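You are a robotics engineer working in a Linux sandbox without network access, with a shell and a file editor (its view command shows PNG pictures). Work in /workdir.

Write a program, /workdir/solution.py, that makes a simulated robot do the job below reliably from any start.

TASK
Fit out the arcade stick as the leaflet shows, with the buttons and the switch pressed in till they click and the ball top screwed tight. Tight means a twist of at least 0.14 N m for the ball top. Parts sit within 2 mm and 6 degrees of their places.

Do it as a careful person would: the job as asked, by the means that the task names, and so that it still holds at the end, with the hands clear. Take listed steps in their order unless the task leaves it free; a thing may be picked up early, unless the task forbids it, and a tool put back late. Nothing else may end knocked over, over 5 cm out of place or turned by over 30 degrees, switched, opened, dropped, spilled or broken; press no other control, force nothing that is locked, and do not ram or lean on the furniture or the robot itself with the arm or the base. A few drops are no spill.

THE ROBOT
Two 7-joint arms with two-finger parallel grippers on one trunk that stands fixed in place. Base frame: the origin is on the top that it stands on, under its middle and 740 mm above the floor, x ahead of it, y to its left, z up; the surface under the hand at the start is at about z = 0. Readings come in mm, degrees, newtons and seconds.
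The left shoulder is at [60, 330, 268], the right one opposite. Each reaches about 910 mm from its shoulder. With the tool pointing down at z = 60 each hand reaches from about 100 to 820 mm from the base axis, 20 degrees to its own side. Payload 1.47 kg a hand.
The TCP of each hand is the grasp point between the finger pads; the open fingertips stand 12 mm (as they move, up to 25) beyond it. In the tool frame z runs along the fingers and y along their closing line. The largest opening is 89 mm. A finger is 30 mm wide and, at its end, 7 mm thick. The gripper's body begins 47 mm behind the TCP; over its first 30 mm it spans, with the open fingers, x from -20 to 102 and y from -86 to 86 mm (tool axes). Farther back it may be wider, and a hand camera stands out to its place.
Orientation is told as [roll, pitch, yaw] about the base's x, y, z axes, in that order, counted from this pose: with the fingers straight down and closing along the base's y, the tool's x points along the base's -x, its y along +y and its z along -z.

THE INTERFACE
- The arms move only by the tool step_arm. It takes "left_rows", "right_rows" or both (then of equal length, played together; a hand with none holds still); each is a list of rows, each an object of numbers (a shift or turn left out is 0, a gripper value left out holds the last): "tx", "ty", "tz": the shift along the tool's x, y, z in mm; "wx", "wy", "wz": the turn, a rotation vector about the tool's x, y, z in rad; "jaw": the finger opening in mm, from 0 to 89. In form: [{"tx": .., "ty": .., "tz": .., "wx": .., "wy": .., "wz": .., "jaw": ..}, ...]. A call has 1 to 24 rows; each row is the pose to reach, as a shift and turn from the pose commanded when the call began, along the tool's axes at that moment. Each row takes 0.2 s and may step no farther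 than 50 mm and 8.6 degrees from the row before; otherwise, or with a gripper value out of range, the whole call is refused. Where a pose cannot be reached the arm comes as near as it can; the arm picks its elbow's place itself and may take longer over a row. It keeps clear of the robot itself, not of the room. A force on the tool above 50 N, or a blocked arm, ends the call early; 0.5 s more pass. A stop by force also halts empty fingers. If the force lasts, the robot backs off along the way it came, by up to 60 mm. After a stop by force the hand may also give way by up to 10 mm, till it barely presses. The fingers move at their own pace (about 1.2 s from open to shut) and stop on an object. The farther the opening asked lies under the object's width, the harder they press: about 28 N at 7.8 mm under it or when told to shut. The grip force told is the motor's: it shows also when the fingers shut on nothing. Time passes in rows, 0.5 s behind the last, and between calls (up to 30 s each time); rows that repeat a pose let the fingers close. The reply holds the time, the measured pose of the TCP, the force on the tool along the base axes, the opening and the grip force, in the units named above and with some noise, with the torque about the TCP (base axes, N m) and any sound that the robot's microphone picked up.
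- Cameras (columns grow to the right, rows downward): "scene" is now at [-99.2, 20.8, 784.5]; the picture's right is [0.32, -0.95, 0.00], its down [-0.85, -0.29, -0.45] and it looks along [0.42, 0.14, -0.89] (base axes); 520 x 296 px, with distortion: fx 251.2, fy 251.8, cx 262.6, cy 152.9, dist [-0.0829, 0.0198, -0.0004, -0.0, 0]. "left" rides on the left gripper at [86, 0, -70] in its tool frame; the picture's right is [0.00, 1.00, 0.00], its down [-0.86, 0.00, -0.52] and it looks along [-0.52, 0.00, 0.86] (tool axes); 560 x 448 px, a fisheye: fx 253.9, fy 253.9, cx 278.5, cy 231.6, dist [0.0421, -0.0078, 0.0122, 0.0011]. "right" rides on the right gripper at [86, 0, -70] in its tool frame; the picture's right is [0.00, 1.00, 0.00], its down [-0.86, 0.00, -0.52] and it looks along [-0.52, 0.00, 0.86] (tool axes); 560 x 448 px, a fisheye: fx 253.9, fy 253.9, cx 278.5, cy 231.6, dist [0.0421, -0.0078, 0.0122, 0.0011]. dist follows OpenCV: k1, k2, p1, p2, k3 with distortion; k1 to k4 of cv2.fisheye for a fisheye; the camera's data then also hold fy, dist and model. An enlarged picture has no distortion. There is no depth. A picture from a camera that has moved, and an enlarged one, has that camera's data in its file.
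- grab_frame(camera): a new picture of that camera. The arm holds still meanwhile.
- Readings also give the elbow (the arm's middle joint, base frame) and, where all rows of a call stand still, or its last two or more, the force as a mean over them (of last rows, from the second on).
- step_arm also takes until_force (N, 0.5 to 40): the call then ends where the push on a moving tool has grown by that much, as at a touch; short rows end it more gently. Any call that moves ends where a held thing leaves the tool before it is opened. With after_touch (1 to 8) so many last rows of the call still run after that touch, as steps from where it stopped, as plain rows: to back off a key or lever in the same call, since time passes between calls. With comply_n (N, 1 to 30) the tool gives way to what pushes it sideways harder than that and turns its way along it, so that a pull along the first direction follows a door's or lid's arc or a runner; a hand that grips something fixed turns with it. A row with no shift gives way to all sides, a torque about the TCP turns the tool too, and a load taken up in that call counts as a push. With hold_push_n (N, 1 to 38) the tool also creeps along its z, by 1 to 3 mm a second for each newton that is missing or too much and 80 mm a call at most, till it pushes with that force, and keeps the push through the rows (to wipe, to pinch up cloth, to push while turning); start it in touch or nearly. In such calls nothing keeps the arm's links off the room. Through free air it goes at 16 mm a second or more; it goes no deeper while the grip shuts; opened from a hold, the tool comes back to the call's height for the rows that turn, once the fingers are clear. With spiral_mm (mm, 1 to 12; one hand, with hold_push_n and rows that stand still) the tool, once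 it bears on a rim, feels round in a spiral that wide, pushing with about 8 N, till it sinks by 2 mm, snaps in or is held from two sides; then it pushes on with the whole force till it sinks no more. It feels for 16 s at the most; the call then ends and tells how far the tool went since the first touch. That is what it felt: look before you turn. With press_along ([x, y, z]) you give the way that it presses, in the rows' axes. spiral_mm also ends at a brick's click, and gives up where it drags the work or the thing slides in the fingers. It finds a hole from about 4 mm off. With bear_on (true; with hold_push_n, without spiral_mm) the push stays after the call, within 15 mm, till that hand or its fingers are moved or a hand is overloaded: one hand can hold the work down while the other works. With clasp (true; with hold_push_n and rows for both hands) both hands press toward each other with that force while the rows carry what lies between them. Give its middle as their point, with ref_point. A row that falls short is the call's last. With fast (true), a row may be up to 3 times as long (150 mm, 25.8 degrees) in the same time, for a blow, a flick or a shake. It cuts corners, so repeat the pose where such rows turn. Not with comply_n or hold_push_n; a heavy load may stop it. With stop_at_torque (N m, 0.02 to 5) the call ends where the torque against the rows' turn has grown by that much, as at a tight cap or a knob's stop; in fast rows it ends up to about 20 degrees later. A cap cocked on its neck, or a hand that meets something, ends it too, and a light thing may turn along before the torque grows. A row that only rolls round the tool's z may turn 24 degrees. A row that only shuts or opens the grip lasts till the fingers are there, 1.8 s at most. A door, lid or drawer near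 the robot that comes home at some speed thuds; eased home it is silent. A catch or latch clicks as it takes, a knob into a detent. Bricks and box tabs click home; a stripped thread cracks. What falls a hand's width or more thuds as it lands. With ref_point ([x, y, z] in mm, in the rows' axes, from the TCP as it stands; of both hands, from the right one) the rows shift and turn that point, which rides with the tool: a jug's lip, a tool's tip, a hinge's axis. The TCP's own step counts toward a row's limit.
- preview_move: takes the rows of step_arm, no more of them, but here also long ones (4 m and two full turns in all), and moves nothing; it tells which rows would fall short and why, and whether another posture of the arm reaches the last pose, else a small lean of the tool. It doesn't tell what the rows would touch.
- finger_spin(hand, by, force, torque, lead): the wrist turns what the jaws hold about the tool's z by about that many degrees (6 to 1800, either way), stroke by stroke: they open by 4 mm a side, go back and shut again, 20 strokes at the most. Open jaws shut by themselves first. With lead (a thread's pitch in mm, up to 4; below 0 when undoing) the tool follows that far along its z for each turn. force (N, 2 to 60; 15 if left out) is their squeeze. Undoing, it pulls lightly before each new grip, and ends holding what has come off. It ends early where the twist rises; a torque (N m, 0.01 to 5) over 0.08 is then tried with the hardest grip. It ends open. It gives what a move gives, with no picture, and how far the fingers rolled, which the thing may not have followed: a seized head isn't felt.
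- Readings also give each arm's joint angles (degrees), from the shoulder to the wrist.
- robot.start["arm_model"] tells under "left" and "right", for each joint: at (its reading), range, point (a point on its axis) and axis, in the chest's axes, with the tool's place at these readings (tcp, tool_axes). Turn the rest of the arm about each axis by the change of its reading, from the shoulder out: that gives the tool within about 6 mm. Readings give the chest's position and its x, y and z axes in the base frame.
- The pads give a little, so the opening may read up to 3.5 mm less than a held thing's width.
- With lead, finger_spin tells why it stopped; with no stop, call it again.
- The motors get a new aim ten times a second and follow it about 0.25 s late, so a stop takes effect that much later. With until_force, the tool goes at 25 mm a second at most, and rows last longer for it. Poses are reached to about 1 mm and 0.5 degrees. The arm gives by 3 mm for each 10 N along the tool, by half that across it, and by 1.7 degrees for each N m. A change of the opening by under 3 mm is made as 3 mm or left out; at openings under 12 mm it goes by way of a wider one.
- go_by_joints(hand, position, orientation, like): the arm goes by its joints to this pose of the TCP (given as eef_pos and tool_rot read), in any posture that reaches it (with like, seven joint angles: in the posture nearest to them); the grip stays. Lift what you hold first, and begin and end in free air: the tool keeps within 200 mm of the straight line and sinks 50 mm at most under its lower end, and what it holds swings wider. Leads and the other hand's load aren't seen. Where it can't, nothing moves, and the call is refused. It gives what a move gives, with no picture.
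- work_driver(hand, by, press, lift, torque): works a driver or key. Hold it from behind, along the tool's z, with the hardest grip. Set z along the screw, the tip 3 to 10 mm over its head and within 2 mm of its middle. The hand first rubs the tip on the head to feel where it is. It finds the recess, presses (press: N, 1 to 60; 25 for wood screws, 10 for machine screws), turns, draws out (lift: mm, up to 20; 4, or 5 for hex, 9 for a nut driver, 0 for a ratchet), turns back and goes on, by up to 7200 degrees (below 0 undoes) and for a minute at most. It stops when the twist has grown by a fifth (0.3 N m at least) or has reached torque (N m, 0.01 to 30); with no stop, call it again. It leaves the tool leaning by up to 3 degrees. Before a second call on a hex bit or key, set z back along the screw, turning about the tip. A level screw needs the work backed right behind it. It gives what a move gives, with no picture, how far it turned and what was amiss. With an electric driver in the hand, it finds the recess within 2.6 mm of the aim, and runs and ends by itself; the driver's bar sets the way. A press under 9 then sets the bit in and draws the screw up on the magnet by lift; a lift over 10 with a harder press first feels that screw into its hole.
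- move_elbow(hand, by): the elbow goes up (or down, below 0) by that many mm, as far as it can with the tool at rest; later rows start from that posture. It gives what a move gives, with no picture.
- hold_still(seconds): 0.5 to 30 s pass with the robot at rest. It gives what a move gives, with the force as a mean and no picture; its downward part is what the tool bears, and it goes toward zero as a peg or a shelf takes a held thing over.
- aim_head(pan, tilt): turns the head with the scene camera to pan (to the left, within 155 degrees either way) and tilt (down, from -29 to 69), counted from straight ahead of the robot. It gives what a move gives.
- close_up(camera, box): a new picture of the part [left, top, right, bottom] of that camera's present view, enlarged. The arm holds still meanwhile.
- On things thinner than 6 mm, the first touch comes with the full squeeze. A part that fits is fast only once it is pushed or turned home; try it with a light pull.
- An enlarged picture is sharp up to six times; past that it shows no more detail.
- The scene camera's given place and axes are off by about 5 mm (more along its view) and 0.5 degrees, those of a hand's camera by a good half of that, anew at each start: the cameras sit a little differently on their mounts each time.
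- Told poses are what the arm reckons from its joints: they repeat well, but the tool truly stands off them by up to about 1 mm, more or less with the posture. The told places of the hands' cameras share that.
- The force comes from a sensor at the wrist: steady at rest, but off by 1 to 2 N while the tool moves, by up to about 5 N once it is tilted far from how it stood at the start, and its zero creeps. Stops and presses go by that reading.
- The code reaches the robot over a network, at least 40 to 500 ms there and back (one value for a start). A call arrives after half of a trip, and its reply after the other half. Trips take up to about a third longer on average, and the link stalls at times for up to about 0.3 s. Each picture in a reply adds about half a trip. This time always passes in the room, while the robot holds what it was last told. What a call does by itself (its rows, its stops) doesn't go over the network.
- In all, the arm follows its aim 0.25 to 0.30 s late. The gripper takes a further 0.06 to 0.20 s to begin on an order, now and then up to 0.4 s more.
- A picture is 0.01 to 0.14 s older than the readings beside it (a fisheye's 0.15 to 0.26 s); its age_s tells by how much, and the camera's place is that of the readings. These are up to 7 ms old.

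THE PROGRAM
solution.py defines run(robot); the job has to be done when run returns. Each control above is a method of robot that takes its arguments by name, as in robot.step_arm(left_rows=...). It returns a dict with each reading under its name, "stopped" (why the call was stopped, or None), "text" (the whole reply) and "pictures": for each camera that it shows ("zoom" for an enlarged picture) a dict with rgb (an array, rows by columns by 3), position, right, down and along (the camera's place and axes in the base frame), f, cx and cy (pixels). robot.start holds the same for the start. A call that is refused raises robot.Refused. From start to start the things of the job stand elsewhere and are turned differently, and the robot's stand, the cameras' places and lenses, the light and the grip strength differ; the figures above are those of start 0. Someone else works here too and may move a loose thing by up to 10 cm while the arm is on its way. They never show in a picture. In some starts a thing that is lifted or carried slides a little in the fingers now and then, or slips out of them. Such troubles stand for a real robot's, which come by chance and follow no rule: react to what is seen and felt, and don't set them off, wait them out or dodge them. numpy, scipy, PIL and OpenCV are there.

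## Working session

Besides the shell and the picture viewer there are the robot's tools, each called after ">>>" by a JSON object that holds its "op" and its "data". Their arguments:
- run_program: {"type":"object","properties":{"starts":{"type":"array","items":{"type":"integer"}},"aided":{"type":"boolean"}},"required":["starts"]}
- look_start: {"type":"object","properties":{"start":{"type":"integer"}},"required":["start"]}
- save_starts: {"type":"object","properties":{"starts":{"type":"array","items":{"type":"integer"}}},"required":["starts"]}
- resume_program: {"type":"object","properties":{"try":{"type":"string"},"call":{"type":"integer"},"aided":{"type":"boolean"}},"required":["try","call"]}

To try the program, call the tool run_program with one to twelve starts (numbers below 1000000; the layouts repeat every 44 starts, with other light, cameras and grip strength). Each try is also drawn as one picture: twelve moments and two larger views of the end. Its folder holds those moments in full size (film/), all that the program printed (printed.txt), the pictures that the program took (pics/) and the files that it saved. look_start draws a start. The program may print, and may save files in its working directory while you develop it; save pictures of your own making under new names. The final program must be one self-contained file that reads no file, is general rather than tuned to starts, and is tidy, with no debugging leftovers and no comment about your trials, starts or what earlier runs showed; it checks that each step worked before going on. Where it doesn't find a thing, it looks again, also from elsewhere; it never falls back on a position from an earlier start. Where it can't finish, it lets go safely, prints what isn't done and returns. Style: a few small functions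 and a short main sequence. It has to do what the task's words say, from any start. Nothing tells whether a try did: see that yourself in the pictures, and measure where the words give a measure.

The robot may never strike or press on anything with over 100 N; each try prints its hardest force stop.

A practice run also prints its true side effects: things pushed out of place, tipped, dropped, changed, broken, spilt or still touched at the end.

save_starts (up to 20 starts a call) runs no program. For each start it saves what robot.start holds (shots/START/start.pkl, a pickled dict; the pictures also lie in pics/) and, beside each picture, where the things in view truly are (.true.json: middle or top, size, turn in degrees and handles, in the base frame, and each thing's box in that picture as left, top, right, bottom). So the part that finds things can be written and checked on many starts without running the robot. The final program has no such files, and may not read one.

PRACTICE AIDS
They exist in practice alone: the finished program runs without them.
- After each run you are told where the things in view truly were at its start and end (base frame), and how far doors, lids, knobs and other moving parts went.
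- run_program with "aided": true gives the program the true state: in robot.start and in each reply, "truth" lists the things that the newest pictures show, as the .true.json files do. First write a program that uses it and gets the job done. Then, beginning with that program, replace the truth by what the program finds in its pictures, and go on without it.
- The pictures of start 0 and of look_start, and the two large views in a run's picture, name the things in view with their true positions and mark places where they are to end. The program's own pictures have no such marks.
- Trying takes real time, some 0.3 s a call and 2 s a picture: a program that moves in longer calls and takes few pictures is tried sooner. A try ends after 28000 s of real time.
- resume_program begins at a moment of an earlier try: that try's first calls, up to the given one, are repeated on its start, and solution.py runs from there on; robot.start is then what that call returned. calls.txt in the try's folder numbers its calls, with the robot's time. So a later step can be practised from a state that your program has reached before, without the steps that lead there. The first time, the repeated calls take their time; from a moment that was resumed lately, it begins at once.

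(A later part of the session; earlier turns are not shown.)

```bash
cd /workdir; cat dev/src/00_base.py dev/src/10_view.py dev/src/15_case.py
```

```text
"""Fits out the arcade stick as its leaflet shows.

Lengths are in mm and angles in degrees. A pose is a 4 x 4 matrix in the base frame.
"""
import itertools
from collections import namedtuple
from functools import cached_property, lru_cache

import cv2
import numpy as np
from numpy.linalg import inv, norm
from scipy.spatial.transform import Rotation


class Trouble(Exception):
    """A step did not go as planned."""


# ---------------------------------------------------------------- geometry

def shift(x=0, y=0, z=0):
    pose = np.eye(4)
    pose[:3, 3] = x, y, z
    return pose


def turn(x=0, y=0, z=0):
    pose = np.eye(4)
    pose[:3, :3] = Rotation.from_rotvec([x, y, z], degrees=True).as_matrix()
    return pose


def moved(pose, points):
    return np.asarray(points) @ pose[:3, :3].T + pose[:3, 3]


def spin_of(pose):
    """The pose's turn as a rotation vector."""
    return Rotation.from_matrix(pose[:3, :3]).as_rotvec(degrees=True)


def tilt_of(pose):
    """How far the pose's z leans from straight up."""
    return np.degrees(np.arccos(np.clip(pose[2, 2], -1, 1)))


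def standing(point, axis):
    """The pose at a point with its z along an axis and its y level."""
    x, y, z = axis
    return shift(*point) @ turn(z=np.degrees(np.arctan2(y, x))) @ turn(y=np.degrees(np.arctan2(np.hypot(x, y), z)))


def box(xs, ys, zs):
    return np.array(list(itertools.product(xs, ys, zs)), float)


def lathe(*profile, count=48):
    """Points on the rings (radius, height) of a round piece."""
    angles = np.linspace(0, 2 * np.pi, count, endpoint=False)
    return np.array([(r * np.cos(a), r * np.sin(a), z) for r, z in profile for a in angles])


DOWN = turn(y=180)


# ---------------------------------------------------------------- pictures

# Each colour as (log red / green, log blue / green), once the table's colour is balanced to TABLE_RGB.
TINTS = {"table": (-0.18, 0.02), "tray": (0.15, -0.29), "white": (0.03, -0.05), "blue": (-0.38, 0.45),
         "purple": (0.28, 0.3), "red": (0.8, -0.1), "orange": (0.62, -0.68), "yellow": (0.18, -0.85),
         "green": (-0.55, -0.45)}
COLOURS = [*TINTS, "black"]
TABLE_RGB = np.array([0.83, 1, 1.015])
CAMERA = (86, 0, -70)


def camera_pose(tool, picture):
    """The camera's axes as the picture tells them; its place is reckoned from the tool's, so that the two agree."""
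    pose = shift(*moved(tool, CAMERA))
    pose[:3, :3] = np.transpose([picture[key] for key in ("right", "down", "along")])
    return pose


def project(lens, points):
    """Array positions (column, row) of points given in the camera's frame."""
    x, y, z = np.moveaxis(points, -1, 0)
    scale = 1 / np.maximum(z, 1e-3)
    if lens.get("model") == "fisheye":
        radius = np.hypot(x, y) + 1e-9
        angle = np.minimum(np.arctan2(radius, z), 1.5)
        scale = angle * np.polyval([*lens["dist"][::-1], 1], angle ** 2) / radius
    return np.stack([lens["f"] * x * scale + lens["cx"], lens.get("fy", lens["f"]) * y * scale + lens["cy"]], -1) - 0.5


def sample(image, pixels):
    return cv2.remap(image, pixels.astype(np.float32), None, cv2.INTER_LINEAR)


def blur(image, sigma):
    return cv2.GaussianBlur(image.astype(np.float32), (0, 0), sigma)


def white_balance(views):
    """Gains that give the table its standard colour in these pictures."""
    rgb = np.concatenate([view.rgb.reshape(-1, 3) for view in views])
    rgb = rgb[rgb[:, 1] > 60]
    red, _, blue = ratios = (rgb / rgb[:, 1:2]).T
    return TABLE_RGB / np.median(ratios[:, (red > 0.55) & (red < 0.92) & (abs(blue - 1) < 0.25)], axis=1)


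class View:
    """A picture from a hand's camera."""

    def __init__(self, hand, picture):
        self.hand, self.picture, self.told = hand, picture, camera_pose(hand.pose, picture)
        self.rgb, self.opening, self.hiding = blur(picture["rgb"], 0.7), hand["grip_width"], []

    @property
    def pose(self):
        return self.told @ self.hand.mount

    def pixels(self, points):
        return project(self.picture, moved(inv(self.pose), points))

    def scale(self, point):
        """Pixels to the mm at a point."""
        return self.picture["f"] / norm(point - self.pose[:3, 3], axis=-1)

    @cached_property
    def tints(self):
        """Each pixel's number in COLOURS, however dark it is."""
        red, green, blue = np.moveaxis(np.log(self.rgb * self.hand.gains + 8), -1, 0)
        return np.argmin([(red - green - a) ** 2 + (blue - green - b) ** 2 for a, b in TINTS.values()], axis=0)

    @cached_property
    def labels(self):
        """The same, with black for what is dark and dull."""
        value = self.rgb.max(axis=2)
        dull = self.rgb.min(axis=2) > 0.6 * value - 10
        return np.where(dull & (value < 0.42 * np.percentile(value, 75)), COLOURS.index("black"), self.tints)

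    @cached_property
    def in_sight(self):
        """1 where the picture shows the room, 0 where it shows the gripper or nothing."""
        sight = np.ones(self.rgb.shape[:2], np.float32)
        body = box(np.linspace(-20, 20, 5), np.linspace(-90, 90, 9), (-45, -70))
        for piece in [body, *fingers(self.opening), *self.hiding]:
            pixels = project(self.picture, moved(inv(self.hand.eye @ self.hand.mount), piece))
            cv2.fillConvexPoly(sight, cv2.convexHull(np.clip(pixels, -1e4, 1e4).astype(np.int32)), 0)
        rows, columns = np.indices(sight.shape)
        sight[np.hypot(columns - self.picture["cx"], rows - self.picture["cy"]) > 1.1 * self.picture["f"]] = 0
        return cv2.erode(sight, np.ones((9, 9)), borderValue=0)

    def shows(self, pixels):
        return sample(self.in_sight, np.reshape(pixels, (1, -1, 2)))[0] > 0.5


def trace(view, mask, pixels, normals, reach):
    """Seeks, along each normal, the sharp edge where the mask ends; gives the places and which were found."""
    steps = np.arange(-reach - 2.5, reach + 2.6, 0.25)
    places = pixels[:, None] + steps[:, None] * normals[:, None]
    rgb, inside = sample(view.rgb, places), sample(mask, places)
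    score = norm(rgb[:, 13:-7] - rgb[:, 7:-13], axis=2) * (1 - 0.5 * (steps[10:-10] / reach) ** 2)
    gate = inside[:, :-20] * (1 - 0.85 * inside[:, 20:])
    score *= cv2.dilate(gate, np.ones((1, 9)))
    best = score.argmax(axis=1)
    within = (np.abs(places - np.divide(mask.shape[::-1], 2)) < np.divide(mask.shape[::-1], 2) - 1).all(axis=(1, 2))
    return places[np.arange(len(best)), best + 10], within & (score.max(axis=1) > 2)


def twist(values):
    return shift(*values[:3]) @ turn(*values[3:6])


def fit(thing, views, pose, spread, reaches, axes=None):
    """Moves a thing's pose till its outline lies on the edges in the views.

    spread tells how far each shift and turn (along axes) may be off; six more values free the camera's
    mount too. Gives the pose and the share of the outline that is borne out.
    """
    spread, mount = np.array(spread, float), views[0].hand.mount
    frame = np.eye(4) if axes is None else axes.copy()
    frame[:3, 3] = moved(pose, thing.middle)
    masks, values = [thing.mask(view) for view in views], np.zeros(len(spread))

    def placed(values):
        if len(values) > 6:
            views[0].hand.mount = mount @ twist((values * spread)[6:])
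        return frame @ twist(values * spread) @ inv(frame) @ pose

    def misses(values):
        at = placed(values)
        return np.concatenate([((view.pixels(moved(at, points)) - edge) * normals).sum(axis=1)
                               for view, points, normals, edge in found])

    for reach in reaches:
        found, count = [], 0
        for view, mask in zip(views, masks):
            at, scale = placed(values), view.scale(frame[:3, 3])
            points, normals = thing.outline(view, at)
            if len(points):
                edge, good = trace(view, mask, view.pixels(moved(at, points)), normals, max(reach * scale, 1.5))
                found.append((view, points[good], normals[good] / scale, edge[good]))
                count += len(points)
        if sum(len(points) for _, points, _, _ in found) < 10:
            return placed(values), 0
        for _ in range(4):
            miss = misses(values)
            slopes = np.array([misses(values + nudge) - miss for nudge in 0.01 * np.eye(len(values))]) / 0.01
            weighted = slopes * 6000 / count / (1 + (4 * miss / reach) ** 2)
            values = values - np.linalg.solve(weighted @ slopes.T + np.eye(len(values)), weighted @ miss + values)
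    return placed(values), np.sum(np.abs(misses(values)) < reaches[-1] / 2) / count


# ---------------------------------------------------------------- the case

PANEL = 55
SHAFT, SHAFT_TOP = (-12, 88), 92
SLOT, SLOT_HALF = (66, 112), (7, 10)
SMALL_HOLES = [(68, -24), (68, -62), (68, -100)]
FAR_HOLES = [(6, -2), (20, -41), (20, -80), (14, -119)]
NEAR_HOLES = [(-35, -2), (-21, -41), (-21, -80), (-27, -119)]
PLACES = [SLOT, *SMALL_HOLES, *FAR_HOLES, *NEAR_HOLES, SHAFT]


def circle(centre, radius):
    """Points round a dark disc on the panel, with their outward directions."""
    outward = lathe((1, 0), count=32)
    return np.c_[outward * radius + (*centre, PANEL), outward]


def oblong(centre, half, count=8):
    """The same for a dark oblong."""
    sides = np.array([p for s in (1, -1) for t in np.linspace(-0.8, 0.8, count) for p in ((s, t, 0), (t, s, 0))])
    return np.c_[sides * (*half, 0) + (*centre, PANEL), np.trunc(sides)]


class Case:
    """The case: its pose, and the dark openings and rim of its panel."""
    middle = (0, 0, PANEL)

    def __init__(self):
        self.pose = None
        self.openings = {hole: circle(hole, 12.1 if hole in SMALL_HOLES else 15.1)
                         for hole in SMALL_HOLES + FAR_HOLES + NEAR_HOLES}
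        self.openings.update({SLOT: oblong(SLOT, SLOT_HALF), SHAFT: circle(SHAFT, 11)})

    def covers(self, points, margin=0):
        return (np.abs(moved(inv(self.pose), points)[..., :2]) < np.add((95, 145), margin)).all(axis=-1)

    @staticmethod
    def mask(view):
        value = view.rgb.mean(axis=2)
        return (value < 0.6 * cv2.dilate(value, np.ones((7, 7)))).astype(np.float32)

    def outline(self, view, pose):
        rim = oblong((0, 0), (91.1, 141.3), 30) * (1, 1, 1, -1, -1, 1)
        points, outward = np.hsplit(np.vstack([rim, *self.openings.values()]), 2)
        pixels = view.pixels(moved(pose, points))
        normals = view.pixels(moved(pose, points + outward)) - pixels
        along = view.pixels(moved(pose, points + np.cross(outward, (0, 0, 1)))) - pixels
        along /= norm(along, axis=1, keepdims=True)
        normals -= along * (normals * along).sum(axis=1, keepdims=True)
        seen = view.shows(pixels)
        return points[seen], (normals / norm(normals, axis=1, keepdims=True))[seen]

    def search(self, view):
        """The pose at which the panel best matches a wide picture."""
        cell, cells = 4, np.moveaxis(np.mgrid[-100:700:4, -500:600:4, PANEL:PANEL + 1], 0, -1)[:, :, 0]
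        plan = sample(blur(view.rgb.mean(axis=2), 0.7), view.pixels(cells))
        picture = np.full((360, 360), 0.4, np.float32)
        picture[89:271, 39:321] = 1
        picture[97:115, 39:321] = 0.5
        for edge in self.openings.values():
            cv2.fillConvexPoly(picture, cv2.convexHull((edge[:, 1::-1] + 180).astype(np.int32)), 0)
        matches = []
        for yaw in range(-180, 180, 5):
            turned = cv2.warpAffine(picture, cv2.getRotationMatrix2D((180, 180), yaw, 1), (360, 360), borderValue=0.4)
            template = cv2.resize(turned, None, fx=1 / cell, fy=1 / cell, interpolation=cv2.INTER_AREA)
            _, score, _, (column, row) = cv2.minMaxLoc(cv2.matchTemplate(plan, template, cv2.TM_CCOEFF_NORMED))
            matches.append((score, shift(*(cells[row, column, :2] + 178)) @ turn(z=yaw)))
        return max(matches, key=lambda match: match[0])[1]

    def find(self, views):
        """Finds the case afresh in any of these wide pictures."""
        fits = [fit(self, [view], self.search(view), [5, 5, 3, 0.5, 0.5, 3], [8, 4, 2, 1.5]) for view in views]
        pose, share = max(fits, key=lambda result: result[1])
        if share < 0.55:
            raise Trouble("the case is not to be seen")
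        self.pose = shift(*pose[:2, 3]) @ turn(z=spin_of(pose)[2])

    def follow(self, view):
        """Measures the case anew from near by; tells how far it stands from where it stood."""
        before = self.pose
        self.pose, share = fit(self, [view], before, [3, 3, 0, 0, 0, 1], [5, 3, 1.5, 1])
        if share < 0.55:
            self.find([view])
        return norm((self.pose - before)[:2, 3])
```

```bash
cd /workdir; cat dev/src/17_parts.py dev/src/20_hand.py dev/src/30_bench.py
```

```text
# ---------------------------------------------------------------- the parts

# A shape is a stack of convex pieces, of which the trim is not of the part's colour. patch: its radius seen
# from above; waist: the height at which it is gripped; lying: the tilts at which it rests, besides upright.
Shape = namedtuple("Shape", "name pieces trim patch waist lying")


def button(name, r):
    pieces = [lathe((r - 1.8, 0), (r, 1.8), (r, 7.8)), lathe((r, 7.8), (r, 19)),
              lathe((r + 1.8, 19), (r + 1.8, 21.2), (r + 1.2, 22)),
              lathe((r - 2.5, 22), (r - 2.5, 25.5), (r - 3.1, 26), (r / 3, 27))]
    return Shape(name, pieces, [0], r, 20.5, [85, 180])


def slab(*sections):
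    """The corners of the oblongs (half depth, half width, height) of a square piece."""
    return np.vstack([box((-x, x), (-y, y), [z]) for x, y, z in sections])


LARGE, SMALL = button("large button", 14.7), button("small button", 11.7)
SWITCH = Shape("switch", [slab((6.4, 9.4, 0), (6.4, 9.4, 2.4)), slab((6.4, 9.4, 2.4), (6.4, 9.4, 13.8)),
                          slab((6.4, 9.4, 13.8), (6.4, 9.4, 15.4)), slab((8, 11, 15.4), (8, 11, 17.8)),
                          slab((4.5, 8, 17.8), (4.5, 8, 21), (3.8, 7.4, 22))], [0, 2, 3], 8, 16.6, [84, 180])
SLEEVE = Shape("sleeve", [lathe((6.25, 0), (6.25, 31))], [], 6, 24, [90])
WASHER = Shape("washer", [lathe((18.95, 0), (18.95, 2))], [], 17, 1, [])
BALL = Shape("ball", [lathe(*[(17.45 * np.sin(a), 16.6 + 17.45 * np.cos(a)) for a in np.linspace(0, 2.83, 22)])],
             [], 15, 16.6, range(15, 181, 15))
TABLE_SPREAD = (4, 4, 2, 5, 5, 10)
SLIPS = [(0, 1, 2, 0, 0, 0), (0, 1, 2, 0, 6, 0), (2, 1, 2, 0, 6, 0)]


class Part:
    """A loose part and its place on the case. Its frame has z up along its axis, from the middle of its foot."""

    def __init__(self, shape, colour, place):
        self.shape, self.colour, self.place = shape, colour, place
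        self.points = np.vstack(shape.pieces)
        self.middle = np.array([0, 0, shape.waist if shape is BALL else self.points[:, 2].max() / 2])
        self.yaws = range(0, 360, 90 if shape is SWITCH else 15)
        self.last_seen, self.bad_grips = [], []

    def __str__(self):
        return f"the {self.colour} {self.shape.name}"

    def mask(self, view):
        """Where a view shows the part's colour; glare is bridged, thin dark lines are left out."""
        colours = [self.colour, *["purple"] * (self.colour in ("blue", "red")), *["white"] * (self.shape is WASHER)]
        mask = np.isin(view.labels if self.colour in ("black", "white") else view.tints, list(map(COLOURS.index, colours)))
        if self.shape is not SWITCH:
            mask = grown(grown(opened(mask, 2), 20), -20)
        if self.shape.trim:
            value = view.rgb.max(axis=2)
            mask &= value > 0.8 * cv2.morphologyEx(value, cv2.MORPH_CLOSE, disc(12))
        return blur(mask, 1)

    def paint(self, view, pose):
        """A picture of the pieces' numbers (-1 for none), and their outlines as points and as pixels."""
        image, hulls = np.full(view.rgb.shape[:2], -1, np.int16), {}
        level = moved(inv(pose), view.pose[:3, 3])[2]
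        gaps = [max(piece[:, 2].min() - level, level - piece[:, 2].max()) for piece in self.shape.pieces]
        for number in np.argsort(gaps)[::-1]:
            pixels = np.clip(view.pixels(moved(pose, self.shape.pieces[number])), -1e4, 1e4)
            order = cv2.convexHull(np.float32(pixels), returnPoints=False).ravel()
            cv2.fillConvexPoly(image, np.int32(pixels[order] * 16), int(number), shift=4)
            hulls[number] = self.shape.pieces[number][[*order, order[0]]], pixels[[*order, order[0]]]
        return image, hulls

    def coloured(self, numbers):
        return (numbers >= 0) & ~np.isin(numbers, self.shape.trim)

    def outline(self, view, pose):
        """Points along the border of the part's colour, and their outward directions in the picture."""
        image, hulls = self.paint(view, pose)
        found = []
        for number, (corners, pixels) in hulls.items():
            sides = np.diff(pixels, axis=0)
            lengths = norm(sides, axis=1) + 1e-9
            index = np.interp(np.arange(0, lengths.sum(), 5), np.r_[0, np.cumsum(lengths)], np.arange(len(pixels)))
            side = index.astype(int)
            points = corners[side] + np.diff(corners, axis=0)[side] * (index - side)[:, None]
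            normals = (sides[:, ::-1] * (1, -1) / lengths[:, None])[side]
            pixels = view.pixels(moved(pose, points))
            inner, outer = cv2.remap(image, np.float32([pixels - 1.5 * normals, pixels + 2 * normals]), None, cv2.INTER_NEAREST)
            border = (inner == number) & (self.coloured(inner) != self.coloured(outer)) & view.shows(pixels)
            found.append(np.c_[points, normals * (-1 if number in self.shape.trim else 1)][border])
        return np.hsplit(np.vstack(found), [3])

    def match(self, view, mask, pose):
        """Slides the part, at its height, onto the patch of its colour: (score, pose)."""
        inner, patch = (cv2.resize(np.float32(image), None, fx=0.25, fy=0.25, interpolation=cv2.INTER_AREA)
                        for image in (self.coloured(self.paint(view, pose)[0]), mask))
        kernel = 1.6 * inner - 0.6 * cv2.dilate(inner, disc(30 if self.shape is SWITCH else 8))
        scores = cv2.matchTemplate(np.pad(patch, 45), kernel / (inner.sum() + 1), cv2.TM_CCORR)
        _, score, _, best = cv2.minMaxLoc(scores)
        centre, *aside = view.pixels(moved(pose, self.middle) + [(0, 0, 0), (1, 0, 0), (0, 1, 0)])
        return score, shift(*np.linalg.solve(np.transpose(aside - centre), 4 * np.subtract(best, 45))) @ pose

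    def refine(self, views, pose, spread=TABLE_SPREAD, axes=None):
        spread = np.multiply(spread, [1, 1, 1, *[self.shape is not BALL] * 3])
        return fit(self, views, pose, spread, [2, 1.5, 1, 0.6], axes)

    def merit(self, pose, share):
        """A fit's share, less something for an unlikely way to rest."""
        return share - 0.1 * min(abs(tilt_of(pose) - tilt) / 10 + (tilt == 180) * 2 for tilt in [0, *self.shape.lying])

    def recognise(self, view, near):
        """The part's pose in a close-up of a place, whichever way up it lies, and that pose's merit."""
        square = self.shape is SWITCH
        ways = [turn(z=yaw) @ turn(y=tilt) @ turn(z=roll)
                for tilt in ([0] if self.shape is BALL else [0, *self.shape.lying])
                for yaw in range(0, 360 if tilt % 180 else 180 if square else 1, 15)
                for roll in ((0, 90) if square and tilt % 180 else (0,))]
        mask, guesses = self.mask(view), []
        for way in ways:
            foot = (*moved(way, self.middle)[:2], moved(way, self.points)[:, 2].min())
            guesses.append(self.match(view, mask, shift(*near - foot) @ way))
        guesses = guesses[:1] + sorted(guesses[1:], key=lambda guess: -guess[0])[:4]
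        fits = [(*self.refine([view], pose), score) for score, pose in guesses if score > 0.3]
        fits = [(pose, self.merit(pose, share), score) for pose, share, score in fits]
        return max(fits, key=lambda entry: entry[1] + entry[2] / 2, default=(None, 0))[:2]

    def confirm(self, first, second, pose):
        """Betters the pose seen in a first view with a second one."""
        again, share = self.refine([second], self.match(second, self.mask(second), pose)[1])
        if share < 0.5 or again[:3, 2] @ pose[:3, 2] < 0.97:
            raise Trouble("it is not as it first seemed")
        middles = np.array([moved(pose, self.middle), moved(again, self.middle)])
        rays = middles - [first.pose[:3, 3], second.pose[:3, 3]]
        across = np.array([1.003 * np.eye(3) - np.outer(ray, ray) / (ray @ ray) for ray in rays])
        middle = np.linalg.solve(across.sum(axis=0), np.einsum("nij,nj->i", across, middles))
        both, joint_share = self.refine([first, second], shift(*middle - middles[1]) @ again)
        return both if joint_share > 0.7 * share else again

    def squared(self, pose):
        """The pose without a lean that is too slight to be sure of; a round part's with its y level."""
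        if tilt_of(pose) < 5:
            way = turn(z=np.degrees(np.arctan2(pose[1, 0], pose[0, 0])))
        else:
            way = shift(*-pose[:3, 3]) @ pose if self.shape is SWITCH else standing((0, 0, 0), pose[:3, 2])
        return shift(*moved(pose, self.middle)) @ way @ shift(*-self.middle)

    def with_bore(self, view, pose):
        """A ball's pose, turned as the dark bore in a view tells; the very same pose if it shows no bore."""
        if self.shape is not BALL:
            return pose
        centre = moved(pose, self.middle)
        toward = standing((0, 0, 0), view.pose[:3, 3] - centre)
        x, y = np.mgrid[-1.5:1.5:0.02, -1.5:1.5:0.02]
        angle = np.hypot(x, y)
        directions = moved(toward, np.dstack([x * np.sinc(angle / np.pi), y * np.sinc(angle / np.pi), np.cos(angle)]))
        pixels = view.pixels(centre + 17.1 * directions).astype(np.float32)
        red, shown = sample(view.rgb[..., 0], pixels), (angle < 1.3) & (sample(view.in_sight, pixels) > 0.5)
        darkness = 1 - red / (cv2.morphologyEx(red, cv2.MORPH_CLOSE, disc(36)) + 1)
        _, numbers, stats, _ = cv2.connectedComponentsWithStats(np.uint8(opened((darkness > 0.3) & shown, 8)))
        if len(stats) < 2 or stats[1:, 4].max() < 120:
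            return pose
        bore = directions[numbers == 1 + stats[1:, 4].argmax()].mean(axis=0)
        return standing(centre, -bore) @ shift(*-self.middle)


# ---------------------------------------------------------------- the hands

PARKED = np.array([80, 0, -168, 80, 0, 100, 0])
OPEN = 70


def fingertip(opening):
    """How far the fingertips stand beyond the TCP."""
    return np.interp(opening, [0, 13, 27, 50, 70, 89], [24.3, 25.2, 25.2, 22.9, 18.7, 12.3])


def prism(xs, *sections, spacing=8):
    """Points that fill a piece of the gripper: between xs, through sections (least y, greatest y, z)."""
    def spread(a, b):
        return np.linspace(a, b, int(np.abs(np.subtract(b, a)).max() / spacing) + 2)
    return np.vstack([box(spread(*xs), spread(low, high), [z])
                      for first, second in zip(sections, sections[1:]) for low, high, z in spread(first, second)])


def fingers(opening):
    """The pads and the brackets of the fingers, as convex pieces in the tool's frame."""
    tip, half = fingertip(opening), opening / 2
    pad = prism((-15, 15), (half, half + 7, tip), (half, half + 14, tip - 38))
    bracket = prism((-15, 15), (half, half + 14, tip - 38), (half, half + 38, tip - 56), (half, half + 42, -77))
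    return [piece * (1, side, 1) for piece in (pad, bracket) for side in (1, -1)]


HOUSING = np.vstack([prism((-20, 20), (-55, 55, -47), (-55, 55, -77), spacing=12),
                     prism((-40, 40), (-55, 55, -77), (-45, 45, -150), (-45, 45, -290), spacing=20),
                     prism((-62, -40), (-25, 25, -90), (-25, 25, -130), spacing=20),
                     prism((66, 104), (-18, 18, -47), (-18, 18, -95), spacing=12)])


@lru_cache
def gripper(opening):
    return np.vstack([HOUSING, *fingers(opening)])


class Hand:
    """One arm with its gripper and its camera."""

    def __init__(self, robot, name):
        self.robot, self.name, self.reading = robot, name, robot.start
        self.arm = robot.start["arm_model"][name]
        self.side = 1 if name == "left" else -1
        self.shoulder = np.add(self.arm["point"][0], robot.start["chest position"])
        self.lens = robot.start["pictures"][name]
        self.eye = inv(self.pose) @ camera_pose(self.pose, self.lens)
        self.mount, self.gains = np.eye(4), None
        self.part, self.hold, self.clicked = None, None, False

    def __getitem__(self, key):
        return self.reading[f"{self.name}_{key}"]

    @property
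    def pose(self):
        pose = shift(*self["eef_pos"])
        pose[:3, :3] = Rotation.from_euler("xyz", self["tool_rot"], degrees=True).as_matrix()
        return pose @ DOWN

    @property
    def parked(self):
        return abs(self["joint angles"][0] + self["joint angles"][2] - PARKED[0] - PARKED[2]) < 10 and self.pose[2, 3] > 400

    @property
    def load(self):
        """The held part's points in the tool's frame."""
        return moved(inv(self.hold), self.part.points) if self.part else np.empty((0, 3))

    def forward(self, joints):
        """The tool's pose, and the joints' points and axes, at these joint angles."""
        frame, points, axes = shift(*self.robot.start["chest position"]), [], []
        for axis, point, angle in zip(self.arm["axis"], self.arm["point"], np.subtract(joints, self.arm["at"])):
            points.append(moved(frame, point))
            axes.append(frame[:3, :3] @ axis)
            link = np.eye(4)
            link[:3, :3] = cv2.Rodrigues(np.multiply(axis, np.radians(angle)))[0]
            link[:3, 3] = point - link[:3, :3] @ point
            frame = frame @ link
        tool = shift(*self.arm["tcp"])
        tool[:3, :3] = np.transpose(self.arm["tool_axes"])
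        return frame @ tool, np.array(points), np.array(axes)

    def solve(self, pose):
        """Joint angles for a pose, elbow up and well inside the joints' ranges, or None."""
        x, y, _ = moved(pose, (0, 0, -200)) - self.shoulder
        joints = np.array([-self.side * np.degrees(np.arctan2(y, x)), 10, 0, 70, 0, 60, 0])
        low, high = np.transpose(self.arm["range"])
        for count in range(30):
            tool, points, axes = self.forward(joints)
            twist = spin_of(pose @ inv(tool))
            error = np.r_[pose[:3, 3] - tool[:3, 3], 200 * np.radians(twist)]
            if norm(error) < 0.2:
                room = np.minimum(joints - low, high - joints)
                return joints if (room > [15, 10, 0, 6, 40, 10, 20]).all() and joints[3] > 15 else None
            slopes = np.vstack([np.cross(axes, tool[:3, 3] - points).T, 200 * axes.T]) * [1, 1, 0, 1, 1, 1, 1]
            change = np.degrees(slopes.T @ np.linalg.solve(slopes @ slopes.T + 25 * np.eye(6), error))
            joints += change * min(1, 25 / np.abs(change[:6]).max()) if count else np.eye(7)[6] * (twist @ axes[6])
            joints[6] = (joints[6] + 180) % 360 - 180
        return None

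    def strain(self, pose):
        """A cost for how awkward a pose is: the wrist is best at middle reach, the camera outward."""
        out = (moved(pose, (0, 0, -290)) - self.shoulder)[:2]
        return abs(norm(out) - 420) / 6 - 10 * pose[:2, 0] @ out / norm(out) + 25 * self.parked

    def forearm(self, joints):
        """Points along the underside of the forearm."""
        elbow, wrist = self.forward(joints)[1][[3, 5]]
        return (np.linspace(elbow, wrist, 8)[:, None] + box((-40, 40), (-40, 40), [-55])).reshape(-1, 3)

    def step(self, rows, **options):
        self.reading = self.robot.step_arm(**{f"{self.name}_rows": rows}, **options)
        self.clicked |= "snap" in str(self.reading.get("heard"))
        return self.reading["stopped"]

    def rows_to(self, pose, stride=45):
        """Rows along the straight line to a pose."""
        way = inv(self.pose) @ pose
        length, angle = norm(way[:3, 3]), norm(spin_of(way))
        count = int(max(length / stride, angle / 8)) + 1
        shares = np.arange(1, count + 1) / count
        whole = np.r_[way[:3, 3], np.radians(spin_of(way))]
        return [dict(zip(("tx", "ty", "tz", "wx", "wy", "wz"), (whole * share).tolist())) for share in shares]

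    def move(self, pose, stride=45, **options):
        """Goes straight to a pose; tells whether it got there."""
        rows = self.rows_to(pose, stride)
        if self.step(rows[:24], **options):
            return False
        return self.move(pose, stride, **options) if len(rows) > 24 else norm((self.pose - pose)[:3, 3]) < 3

    def swing(self, joints, pose=None):
        """Goes by the joints to a posture, or to a pose that lies near it."""
        start = np.array(self["joint angles"])
        stops = np.linspace(start, joints, int(abs((joints - start)[[0, 2]].sum()) / 55) + 2)[1:]
        for stop in stops:
            aim = pose if pose is not None and np.allclose(stop, joints) else self.forward(stop)[0]
            angles = Rotation.from_matrix((aim @ DOWN)[:3, :3]).as_euler("xyz", degrees=True)
            try:
                self.reading = self.robot.go_by_joints(hand=self.name, position=aim[:3, 3].tolist(),
                                                       orientation=angles.tolist(), like=stop.tolist())
            except self.robot.Refused as refusal:
                raise Trouble(str(refusal))
            if self.reading["stopped"]:
                raise Trouble(self.reading["stopped"])

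    def go(self, pose):
        """Swings to a pose in free air."""
        joints = self.solve(pose)
        if joints is None:
            raise Trouble("out of reach")
        self.swing(joints, pose)

    def jaw(self, opening):
        if abs(opening - self["grip_width"]) > 2:
            self.step([{"jaw": float(opening)}] * 2)

    def outward(self, bearing, radius, height):
        """A pose round the shoulder, the tool down and the camera outward; the bearing counts toward the middle."""
        return shift(*self.shoulder[:2]) @ turn(z=-self.side * bearing) @ shift(radius, 0, height) @ turn(z=180) @ DOWN

    def look(self, point=None, radius=0):
        """A picture: all that the camera sees, or a close-up round a point."""
        self.reading = self.robot.hold_still(seconds=0.5)
        if point is None:
            view = View(self, self.robot.grab_frame(camera=self.name)["pictures"][self.name])
            view.hiding = [self.load] if self.part else []
            return view
        eye = self.pose @ self.eye @ self.mount
        centre = project(self.lens, moved(inv(eye), [point]))[0]
        half = max(40, self.lens["f"] * radius / norm(point - eye[:3, 3]))
        corners = np.clip([centre - half, centre + half], 0, self.lens["rgb"].shape[1::-1])
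        reply = self.robot.close_up(camera=self.name, box=corners.astype(int).ravel().tolist())
        return View(self, reply["pictures"]["zoom"])


# ---------------------------------------------------------------- the bench

CELL, CORNER = 2, np.array([-160, -760])
CELLS = np.moveaxis(np.mgrid[CORNER[0]:800:CELL, CORNER[1]:800:CELL, 0:1], 0, -1)[:, :, 0].astype(np.float32)
MARGINS = (4, 10, 22)
THING = 38


def disc(radius):
    return cv2.getStructuringElement(cv2.MORPH_ELLIPSE, (2 * round(radius / CELL) + 1,) * 2)


def within(point, radius):
    """The cells that lie this near a point."""
    return norm(CELLS[..., :2] - point[:2], axis=2) < radius


def grown(mask, radius):
    return (cv2.dilate if radius > 0 else cv2.erode)(np.uint8(mask), disc(abs(radius))) > 0


def opened(mask, radius):
    """The mask without its patches that are narrower than a disc."""
    return grown(grown(mask, -radius), radius)


class Bench:
    """A plan of the table made from several wide pictures: each cell's colour and how high things stand on it."""

    def __init__(self, views, case, hands):
        self.case, on_case = case, case.covers(CELLS)
        self.cells = CELLS + np.multiply.outer(11 + PANEL * on_case, (0, 0, 1))
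        votes = sum(self.poll(view) for view in views)
        self.shares = dict(zip(COLOURS, votes / (votes.sum(axis=0) + 0.2)))
        taken = (self.shares["table"] + 0.5 * self.shares["tray"] < 0.22) & ~case.covers(CELLS, 6)
        self.large = opened(grown(grown(taken, 4), -4), 32)
        coloured = sum(self.shares[colour] for colour in COLOURS[3:]) > 0.4
        self.things = (opened(taken, 4) & ~grown(self.large, 14) | grown(self.large, -12)
                       | grown(opened(coloured & ~case.covers(CELLS, 14), 2), 2))
        tray = opened(self.shares["tray"] > self.shares["table"], 6)
        rims = grown(tray, 2) & ~grown(tray, -2) | self.large
        self.fixed = np.max([4 * tray, 8 * rims, PANEL * on_case, self.tall_things()], axis=0).astype(np.float32)
        mast = 150 * within((0, 0), 52) + 450 * (CELLS[..., 0] < 0) * (abs(CELLS[..., 1]) < 35)
        self.robot = np.float32(mast + sum(260 * within(hand.shoulder, 60) for hand in hands))
        self.update()

    def tall_things(self):
        """The heights of the leaflets that lean behind the case, the wall and the stick's shaft."""
        x = CELLS[..., 0]
        leaflets = self.large & (x > self.case.pose[0, 3] + 150)
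        depth = x - np.maximum.accumulate(np.where(leaflets, CORNER[0], x))
        return np.max([leaflets * np.minimum(2.8 * depth + 11, 275),
                       1000 * (x > x[opened(self.shares["table"] > 0.5, 20)].max()),
                       SHAFT_TOP * within(moved(self.case.pose, (*SHAFT, 0)), 8)], axis=0)

    def update(self):
        room = np.maximum(self.fixed, np.float32(THING) * self.things)
        self.heights = np.maximum(room, self.robot)
        self.swollen = np.array([cv2.dilate(room, disc(4)), *(cv2.dilate(self.heights, disc(margin)) for margin in MARGINS)])

    def poll(self, view):
        """What one picture says of each cell's colour, weighted by how squarely it looks at it."""
        rays = view.pose[:3, 3] - self.cells
        hidden = self.case.covers(self.cells + rays * (PANEL - self.cells[..., 2:]) / rays[..., 2:])
        pixels = view.pixels(self.cells).astype(np.float32)
        weight = sample(view.in_sight, pixels) * np.clip(2.5 * rays[..., 2] / norm(rays, axis=2) - 1, 0, 1)
        weight[hidden & (self.cells[..., 2] < PANEL)] = 0
        labels = cv2.remap(np.uint8(view.labels), pixels, None, cv2.INTER_NEAREST)
        return np.equal.outer(range(len(COLOURS)), labels) * np.float32(weight)

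    def spots(self, colour, radius):
        """Places where a patch of about this colour and radius lies, the likeliest first."""
        inner, ring = disc(radius), disc(radius + 14) - np.pad(disc(radius + 6), 4)
        share = np.where(self.case.covers(CELLS, 4) & (colour == "black") & (self.shares["white"] > 0.5), 1, self.shares[colour])
        score = cv2.filter2D(share, -1, inner / inner.sum()) - cv2.filter2D(share, -1, ring / ring.sum())
        peaks = (score == cv2.dilate(score, disc(radius + 4))) & (score > 0.15)
        score -= 0.6 * (grown(self.large, -6) | (self.fixed > 20) | self.case.covers(CELLS, 16))
        score -= np.maximum(norm(CELLS[..., :2] - self.case.pose[:2, 3], axis=2) - 420, 0) / 400
        spots = []
        for spot in self.cells[peaks][np.argsort(-score[peaks])] - (0, 0, 9):
            places = moved(self.case.pose, [(*place, PANEL) for place in PLACES])
            if norm(np.array([*places, *spots]) - spot, axis=1).min() > 14:
                spots.append(spot)
        return spots

    def forget(self, point, radius):
        """Takes a part off the plan."""
        self.things = opened(self.things & ~within(point, radius + 19), 2)
        for share in self.shares.values():
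            share[within(point, radius + 8)] = 0
        self.update()

    def intrusion(self, points):
        """How deep the points reach into the room's things; then into these or the robot, for each of the MARGINS."""
        rows, columns = np.clip((points[:, :2] - CORNER) / CELL + 0.5, 0, np.subtract(CELLS.shape[:2], 1)).astype(int).T
        return np.maximum(self.swollen[:, rows, columns] - points[:, 2], 0).max(axis=1)
```

```bash
cd /workdir; cat dev/src/40_route.py dev/src/50_find.py
```

```text
# ---------------------------------------------------------------- finding the way

FREE_AIR = 155


def raised(pose, height=FREE_AIR):
    return shift(z=max(0, height - pose[2, 3])) @ pose


def crowding(bench, points):
    """A cost for how near these points come to things; infinite where they would hit."""
    depths = bench.intrusion(points)[1:]
    return np.inf if depths[0] > 7 else 30 * depths[0] + np.dot(depths[1:] > 4, (25, 10))


def reaches(hand, bench, pose):
    """Whether the arm can take this pose, and come down to it from free air."""
    joints = hand.solve(pose)
    return joints is not None and not bench.intrusion(hand.forearm(joints))[0] and hand.solve(raised(pose)) is not None


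def leg_is_clear(hand, bench, start, end):
    cloud = np.vstack([gripper(round(hand["grip_width"])), hand.load])
    for joints in np.linspace(start, end, int(np.abs(np.subtract(end, start)).max() / 4) + 2)[1:-1]:
        if bench.intrusion(np.vstack([moved(hand.forward(joints)[0], cloud) - (0, 0, 8), hand.forearm(joints)]))[0]:
            return False
    return True


def rise(hand):
    if hand.pose[2, 3] < FREE_AIR - 5:
        hand.move(raised(hand.pose))


def travel(hand, bench, goal=None):
    """Lifts the tool and takes it by the lowest clear way to above the goal; with no goal, parks the arm."""
    def above(pose, height):
        out = pose[:2, 3] - hand.shoulder[:2]
        inward = out * (np.clip(norm(out), 300, 800 - 0.6 * height) / norm(out) - 1)
        return hand.solve(shift(*inward) @ raised(pose, height))

    rise(hand)
    start, goal = hand.pose, None if goal is None else raised(goal)
    ends = [[start]] if goal is None else [[goal], [start], [start, goal]]
    detours = ([above(pose, height) for pose in poses] for height in (230, 360) for poses in ends)
    for route in itertools.chain([[]], detours, [[hand.solve(hand.outward(20, 350, 400))]]):
        stops = [hand["joint angles"], *route, PARKED if goal is None else hand.solve(goal)]
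        if all(stop is not None for stop in stops) and all(leg_is_clear(hand, bench, *leg) for leg in zip(stops, stops[1:])):
            try:
                for joints in route:
                    hand.swing(joints)
                return hand.swing(stops[-1], goal)
            except Trouble:
                continue
    raise Trouble("there is no clear way")


class Job:
    """The hands, and what they have seen of the case and the bench."""

    def __init__(self, robot):
        self.hands = [Hand(robot, "right"), Hand(robot, "left")]
        self.case, self.bench, self.looks = Case(), None, []

    def other(self, hand):
        return self.hands[hand is self.hands[0]]

    def park(self, hand):
        if not hand.parked:
            travel(hand, self.bench) if self.bench else hand.swing(PARKED)

    def bring(self, hand, goal):
        """Takes a hand to above a goal, with the other one out of its way."""
        self.park(self.other(hand))
        travel(hand, self.bench, goal)

    def first_reached(self, choices):
        """Brings a hand to above the cheapest of the choices (cost, hand, pose, ...) that it can get to."""
        choices = sorted((choice for choice in choices if choice[0] < np.inf), key=lambda choice: choice[0])
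        for choice in itertools.islice((choice for choice in choices if reaches(choice[1], self.bench, choice[2])), 8):
            try:
                self.bring(*choice[1:3])
                return choice[1:]
            except Trouble:
                continue
        raise Trouble("no hand gets there")


# ---------------------------------------------------------------- looking for things

SURVEY = [(-45, 400), (-5, 430), (25, 400), (45, 560), (55, 380), (80, 300)]


def calibrate(hand, case):
    """Finds how the hand's camera truly sits, from pictures of the panel all round."""
    out = moved(case.pose, (-20, -50, 0))[:2] - hand.shoulder[:2]
    above = hand.outward(-hand.side * np.degrees(np.arctan2(out[1], out[0])), np.clip(norm(out), 300, 600), 340)
    hand.go(above)
    views = []
    for yaw in (-135, -45, 45, 135):
        hand.go(shift(z=-150) @ above @ turn(z=yaw))
        views.append(hand.look())
    hand.go(above)
    case.find(views)
    case.pose, _ = fit(case, views, case.pose, [5, 5, 0, 0, 0, 2, 3, 3, 4, 0.4, 0.4, 0.4], [10, 5, 2, 1])


def survey(job):
    """Looks the whole table over with both hands, and draws up its plan."""
    views = []
    for hand in job.hands:
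        job.park(job.other(hand))
        if job.bench:
            job.bring(hand, hand.outward(*SURVEY[0], 340))
        for bearing, radius in SURVEY:
            hand.go(hand.outward(bearing, radius, 340))
            views.append(hand.look())
        if hand.gains is None:
            hand.gains = white_balance(views[-len(SURVEY):])
            job.case.find(views)
            calibrate(hand, job.case)
    if job.bench:
        job.case.find(views)
    job.bench = Bench(views, job.case, job.hands)


def alike(rays, ray):
    """A cost for looking along a ray from much the same side as before."""
    return sum(100 * max(0, old[:2] @ ray[:2] / norm(old[:2]) / norm(ray[:2])) ** 2 for old in rays)


def viewpoints(job, point):
    """Poses from which a hand sees a point aslant and from a new side, as (cost, hand, pose)."""
    seen_from = [ray for spot, ray in job.looks if norm(spot - point) < 25]
    for yaw, back, height in itertools.product(range(0, 360, 30), (20, 70, 120), (FREE_AIR, 230, 320)):
        pose = shift(*point[:2]) @ turn(z=yaw) @ shift(-back, 0, max(height, point[2] + 130)) @ DOWN
        ray = moved(pose, CAMERA) - point
        sight = point + np.outer(np.linspace(35, 200, 30), ray / norm(ray)) - (0, 0, 10)
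        cost = crowding(job.bench, moved(pose, gripper(OPEN))) + min(5 * job.bench.intrusion(sight)[1], 200)
        cost += height / 2 + abs(back - 70) / 2 + alike(seen_from, ray)
        for hand in job.hands:
            yield cost + hand.strain(pose), hand, pose


def inspect(job, part, spot):
    """A close-up of a spot and the part's pose in it, or None for the pose if it is not there."""
    hand, _ = job.first_reached(viewpoints(job, spot))
    hand.jaw(OPEN)
    view = hand.look(spot + (0, 0, 12), 40)
    job.looks.append((spot, view.pose[:3, 3] - spot))
    pose, merit = part.recognise(view, spot + (0, 0, 10 * (part.shape is WASHER)))
    rivals = [Part(shape, colour, None) for shape, colour, _ in LEAFLET if colour == part.colour and shape is not part.shape]
    if merit < 0.5 or any(rival.recognise(view, spot)[1] > merit for rival in rivals[:1]):
        return view, None
    return view, pose


def find(job, part):
    """Looks where the part was last seen, then at the likely spots, then the table over anew."""
    for again in (False, True):
        if again:
            survey(job)
        spots = job.bench.spots(part.colour, part.shape.patch)[:5]
        for spot in part.last_seen + spots:
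            try:
                view, pose = inspect(job, part, spot)
            except Trouble:
                continue
            if pose is not None:
                part.last_seen = [np.r_[moved(pose, part.middle)[:2], spot[2]]]
                job.bench.forget(part.last_seen[0], part.shape.patch)
                return view, pose
        part.last_seen = []
    raise Trouble("it is nowhere to be seen")
```

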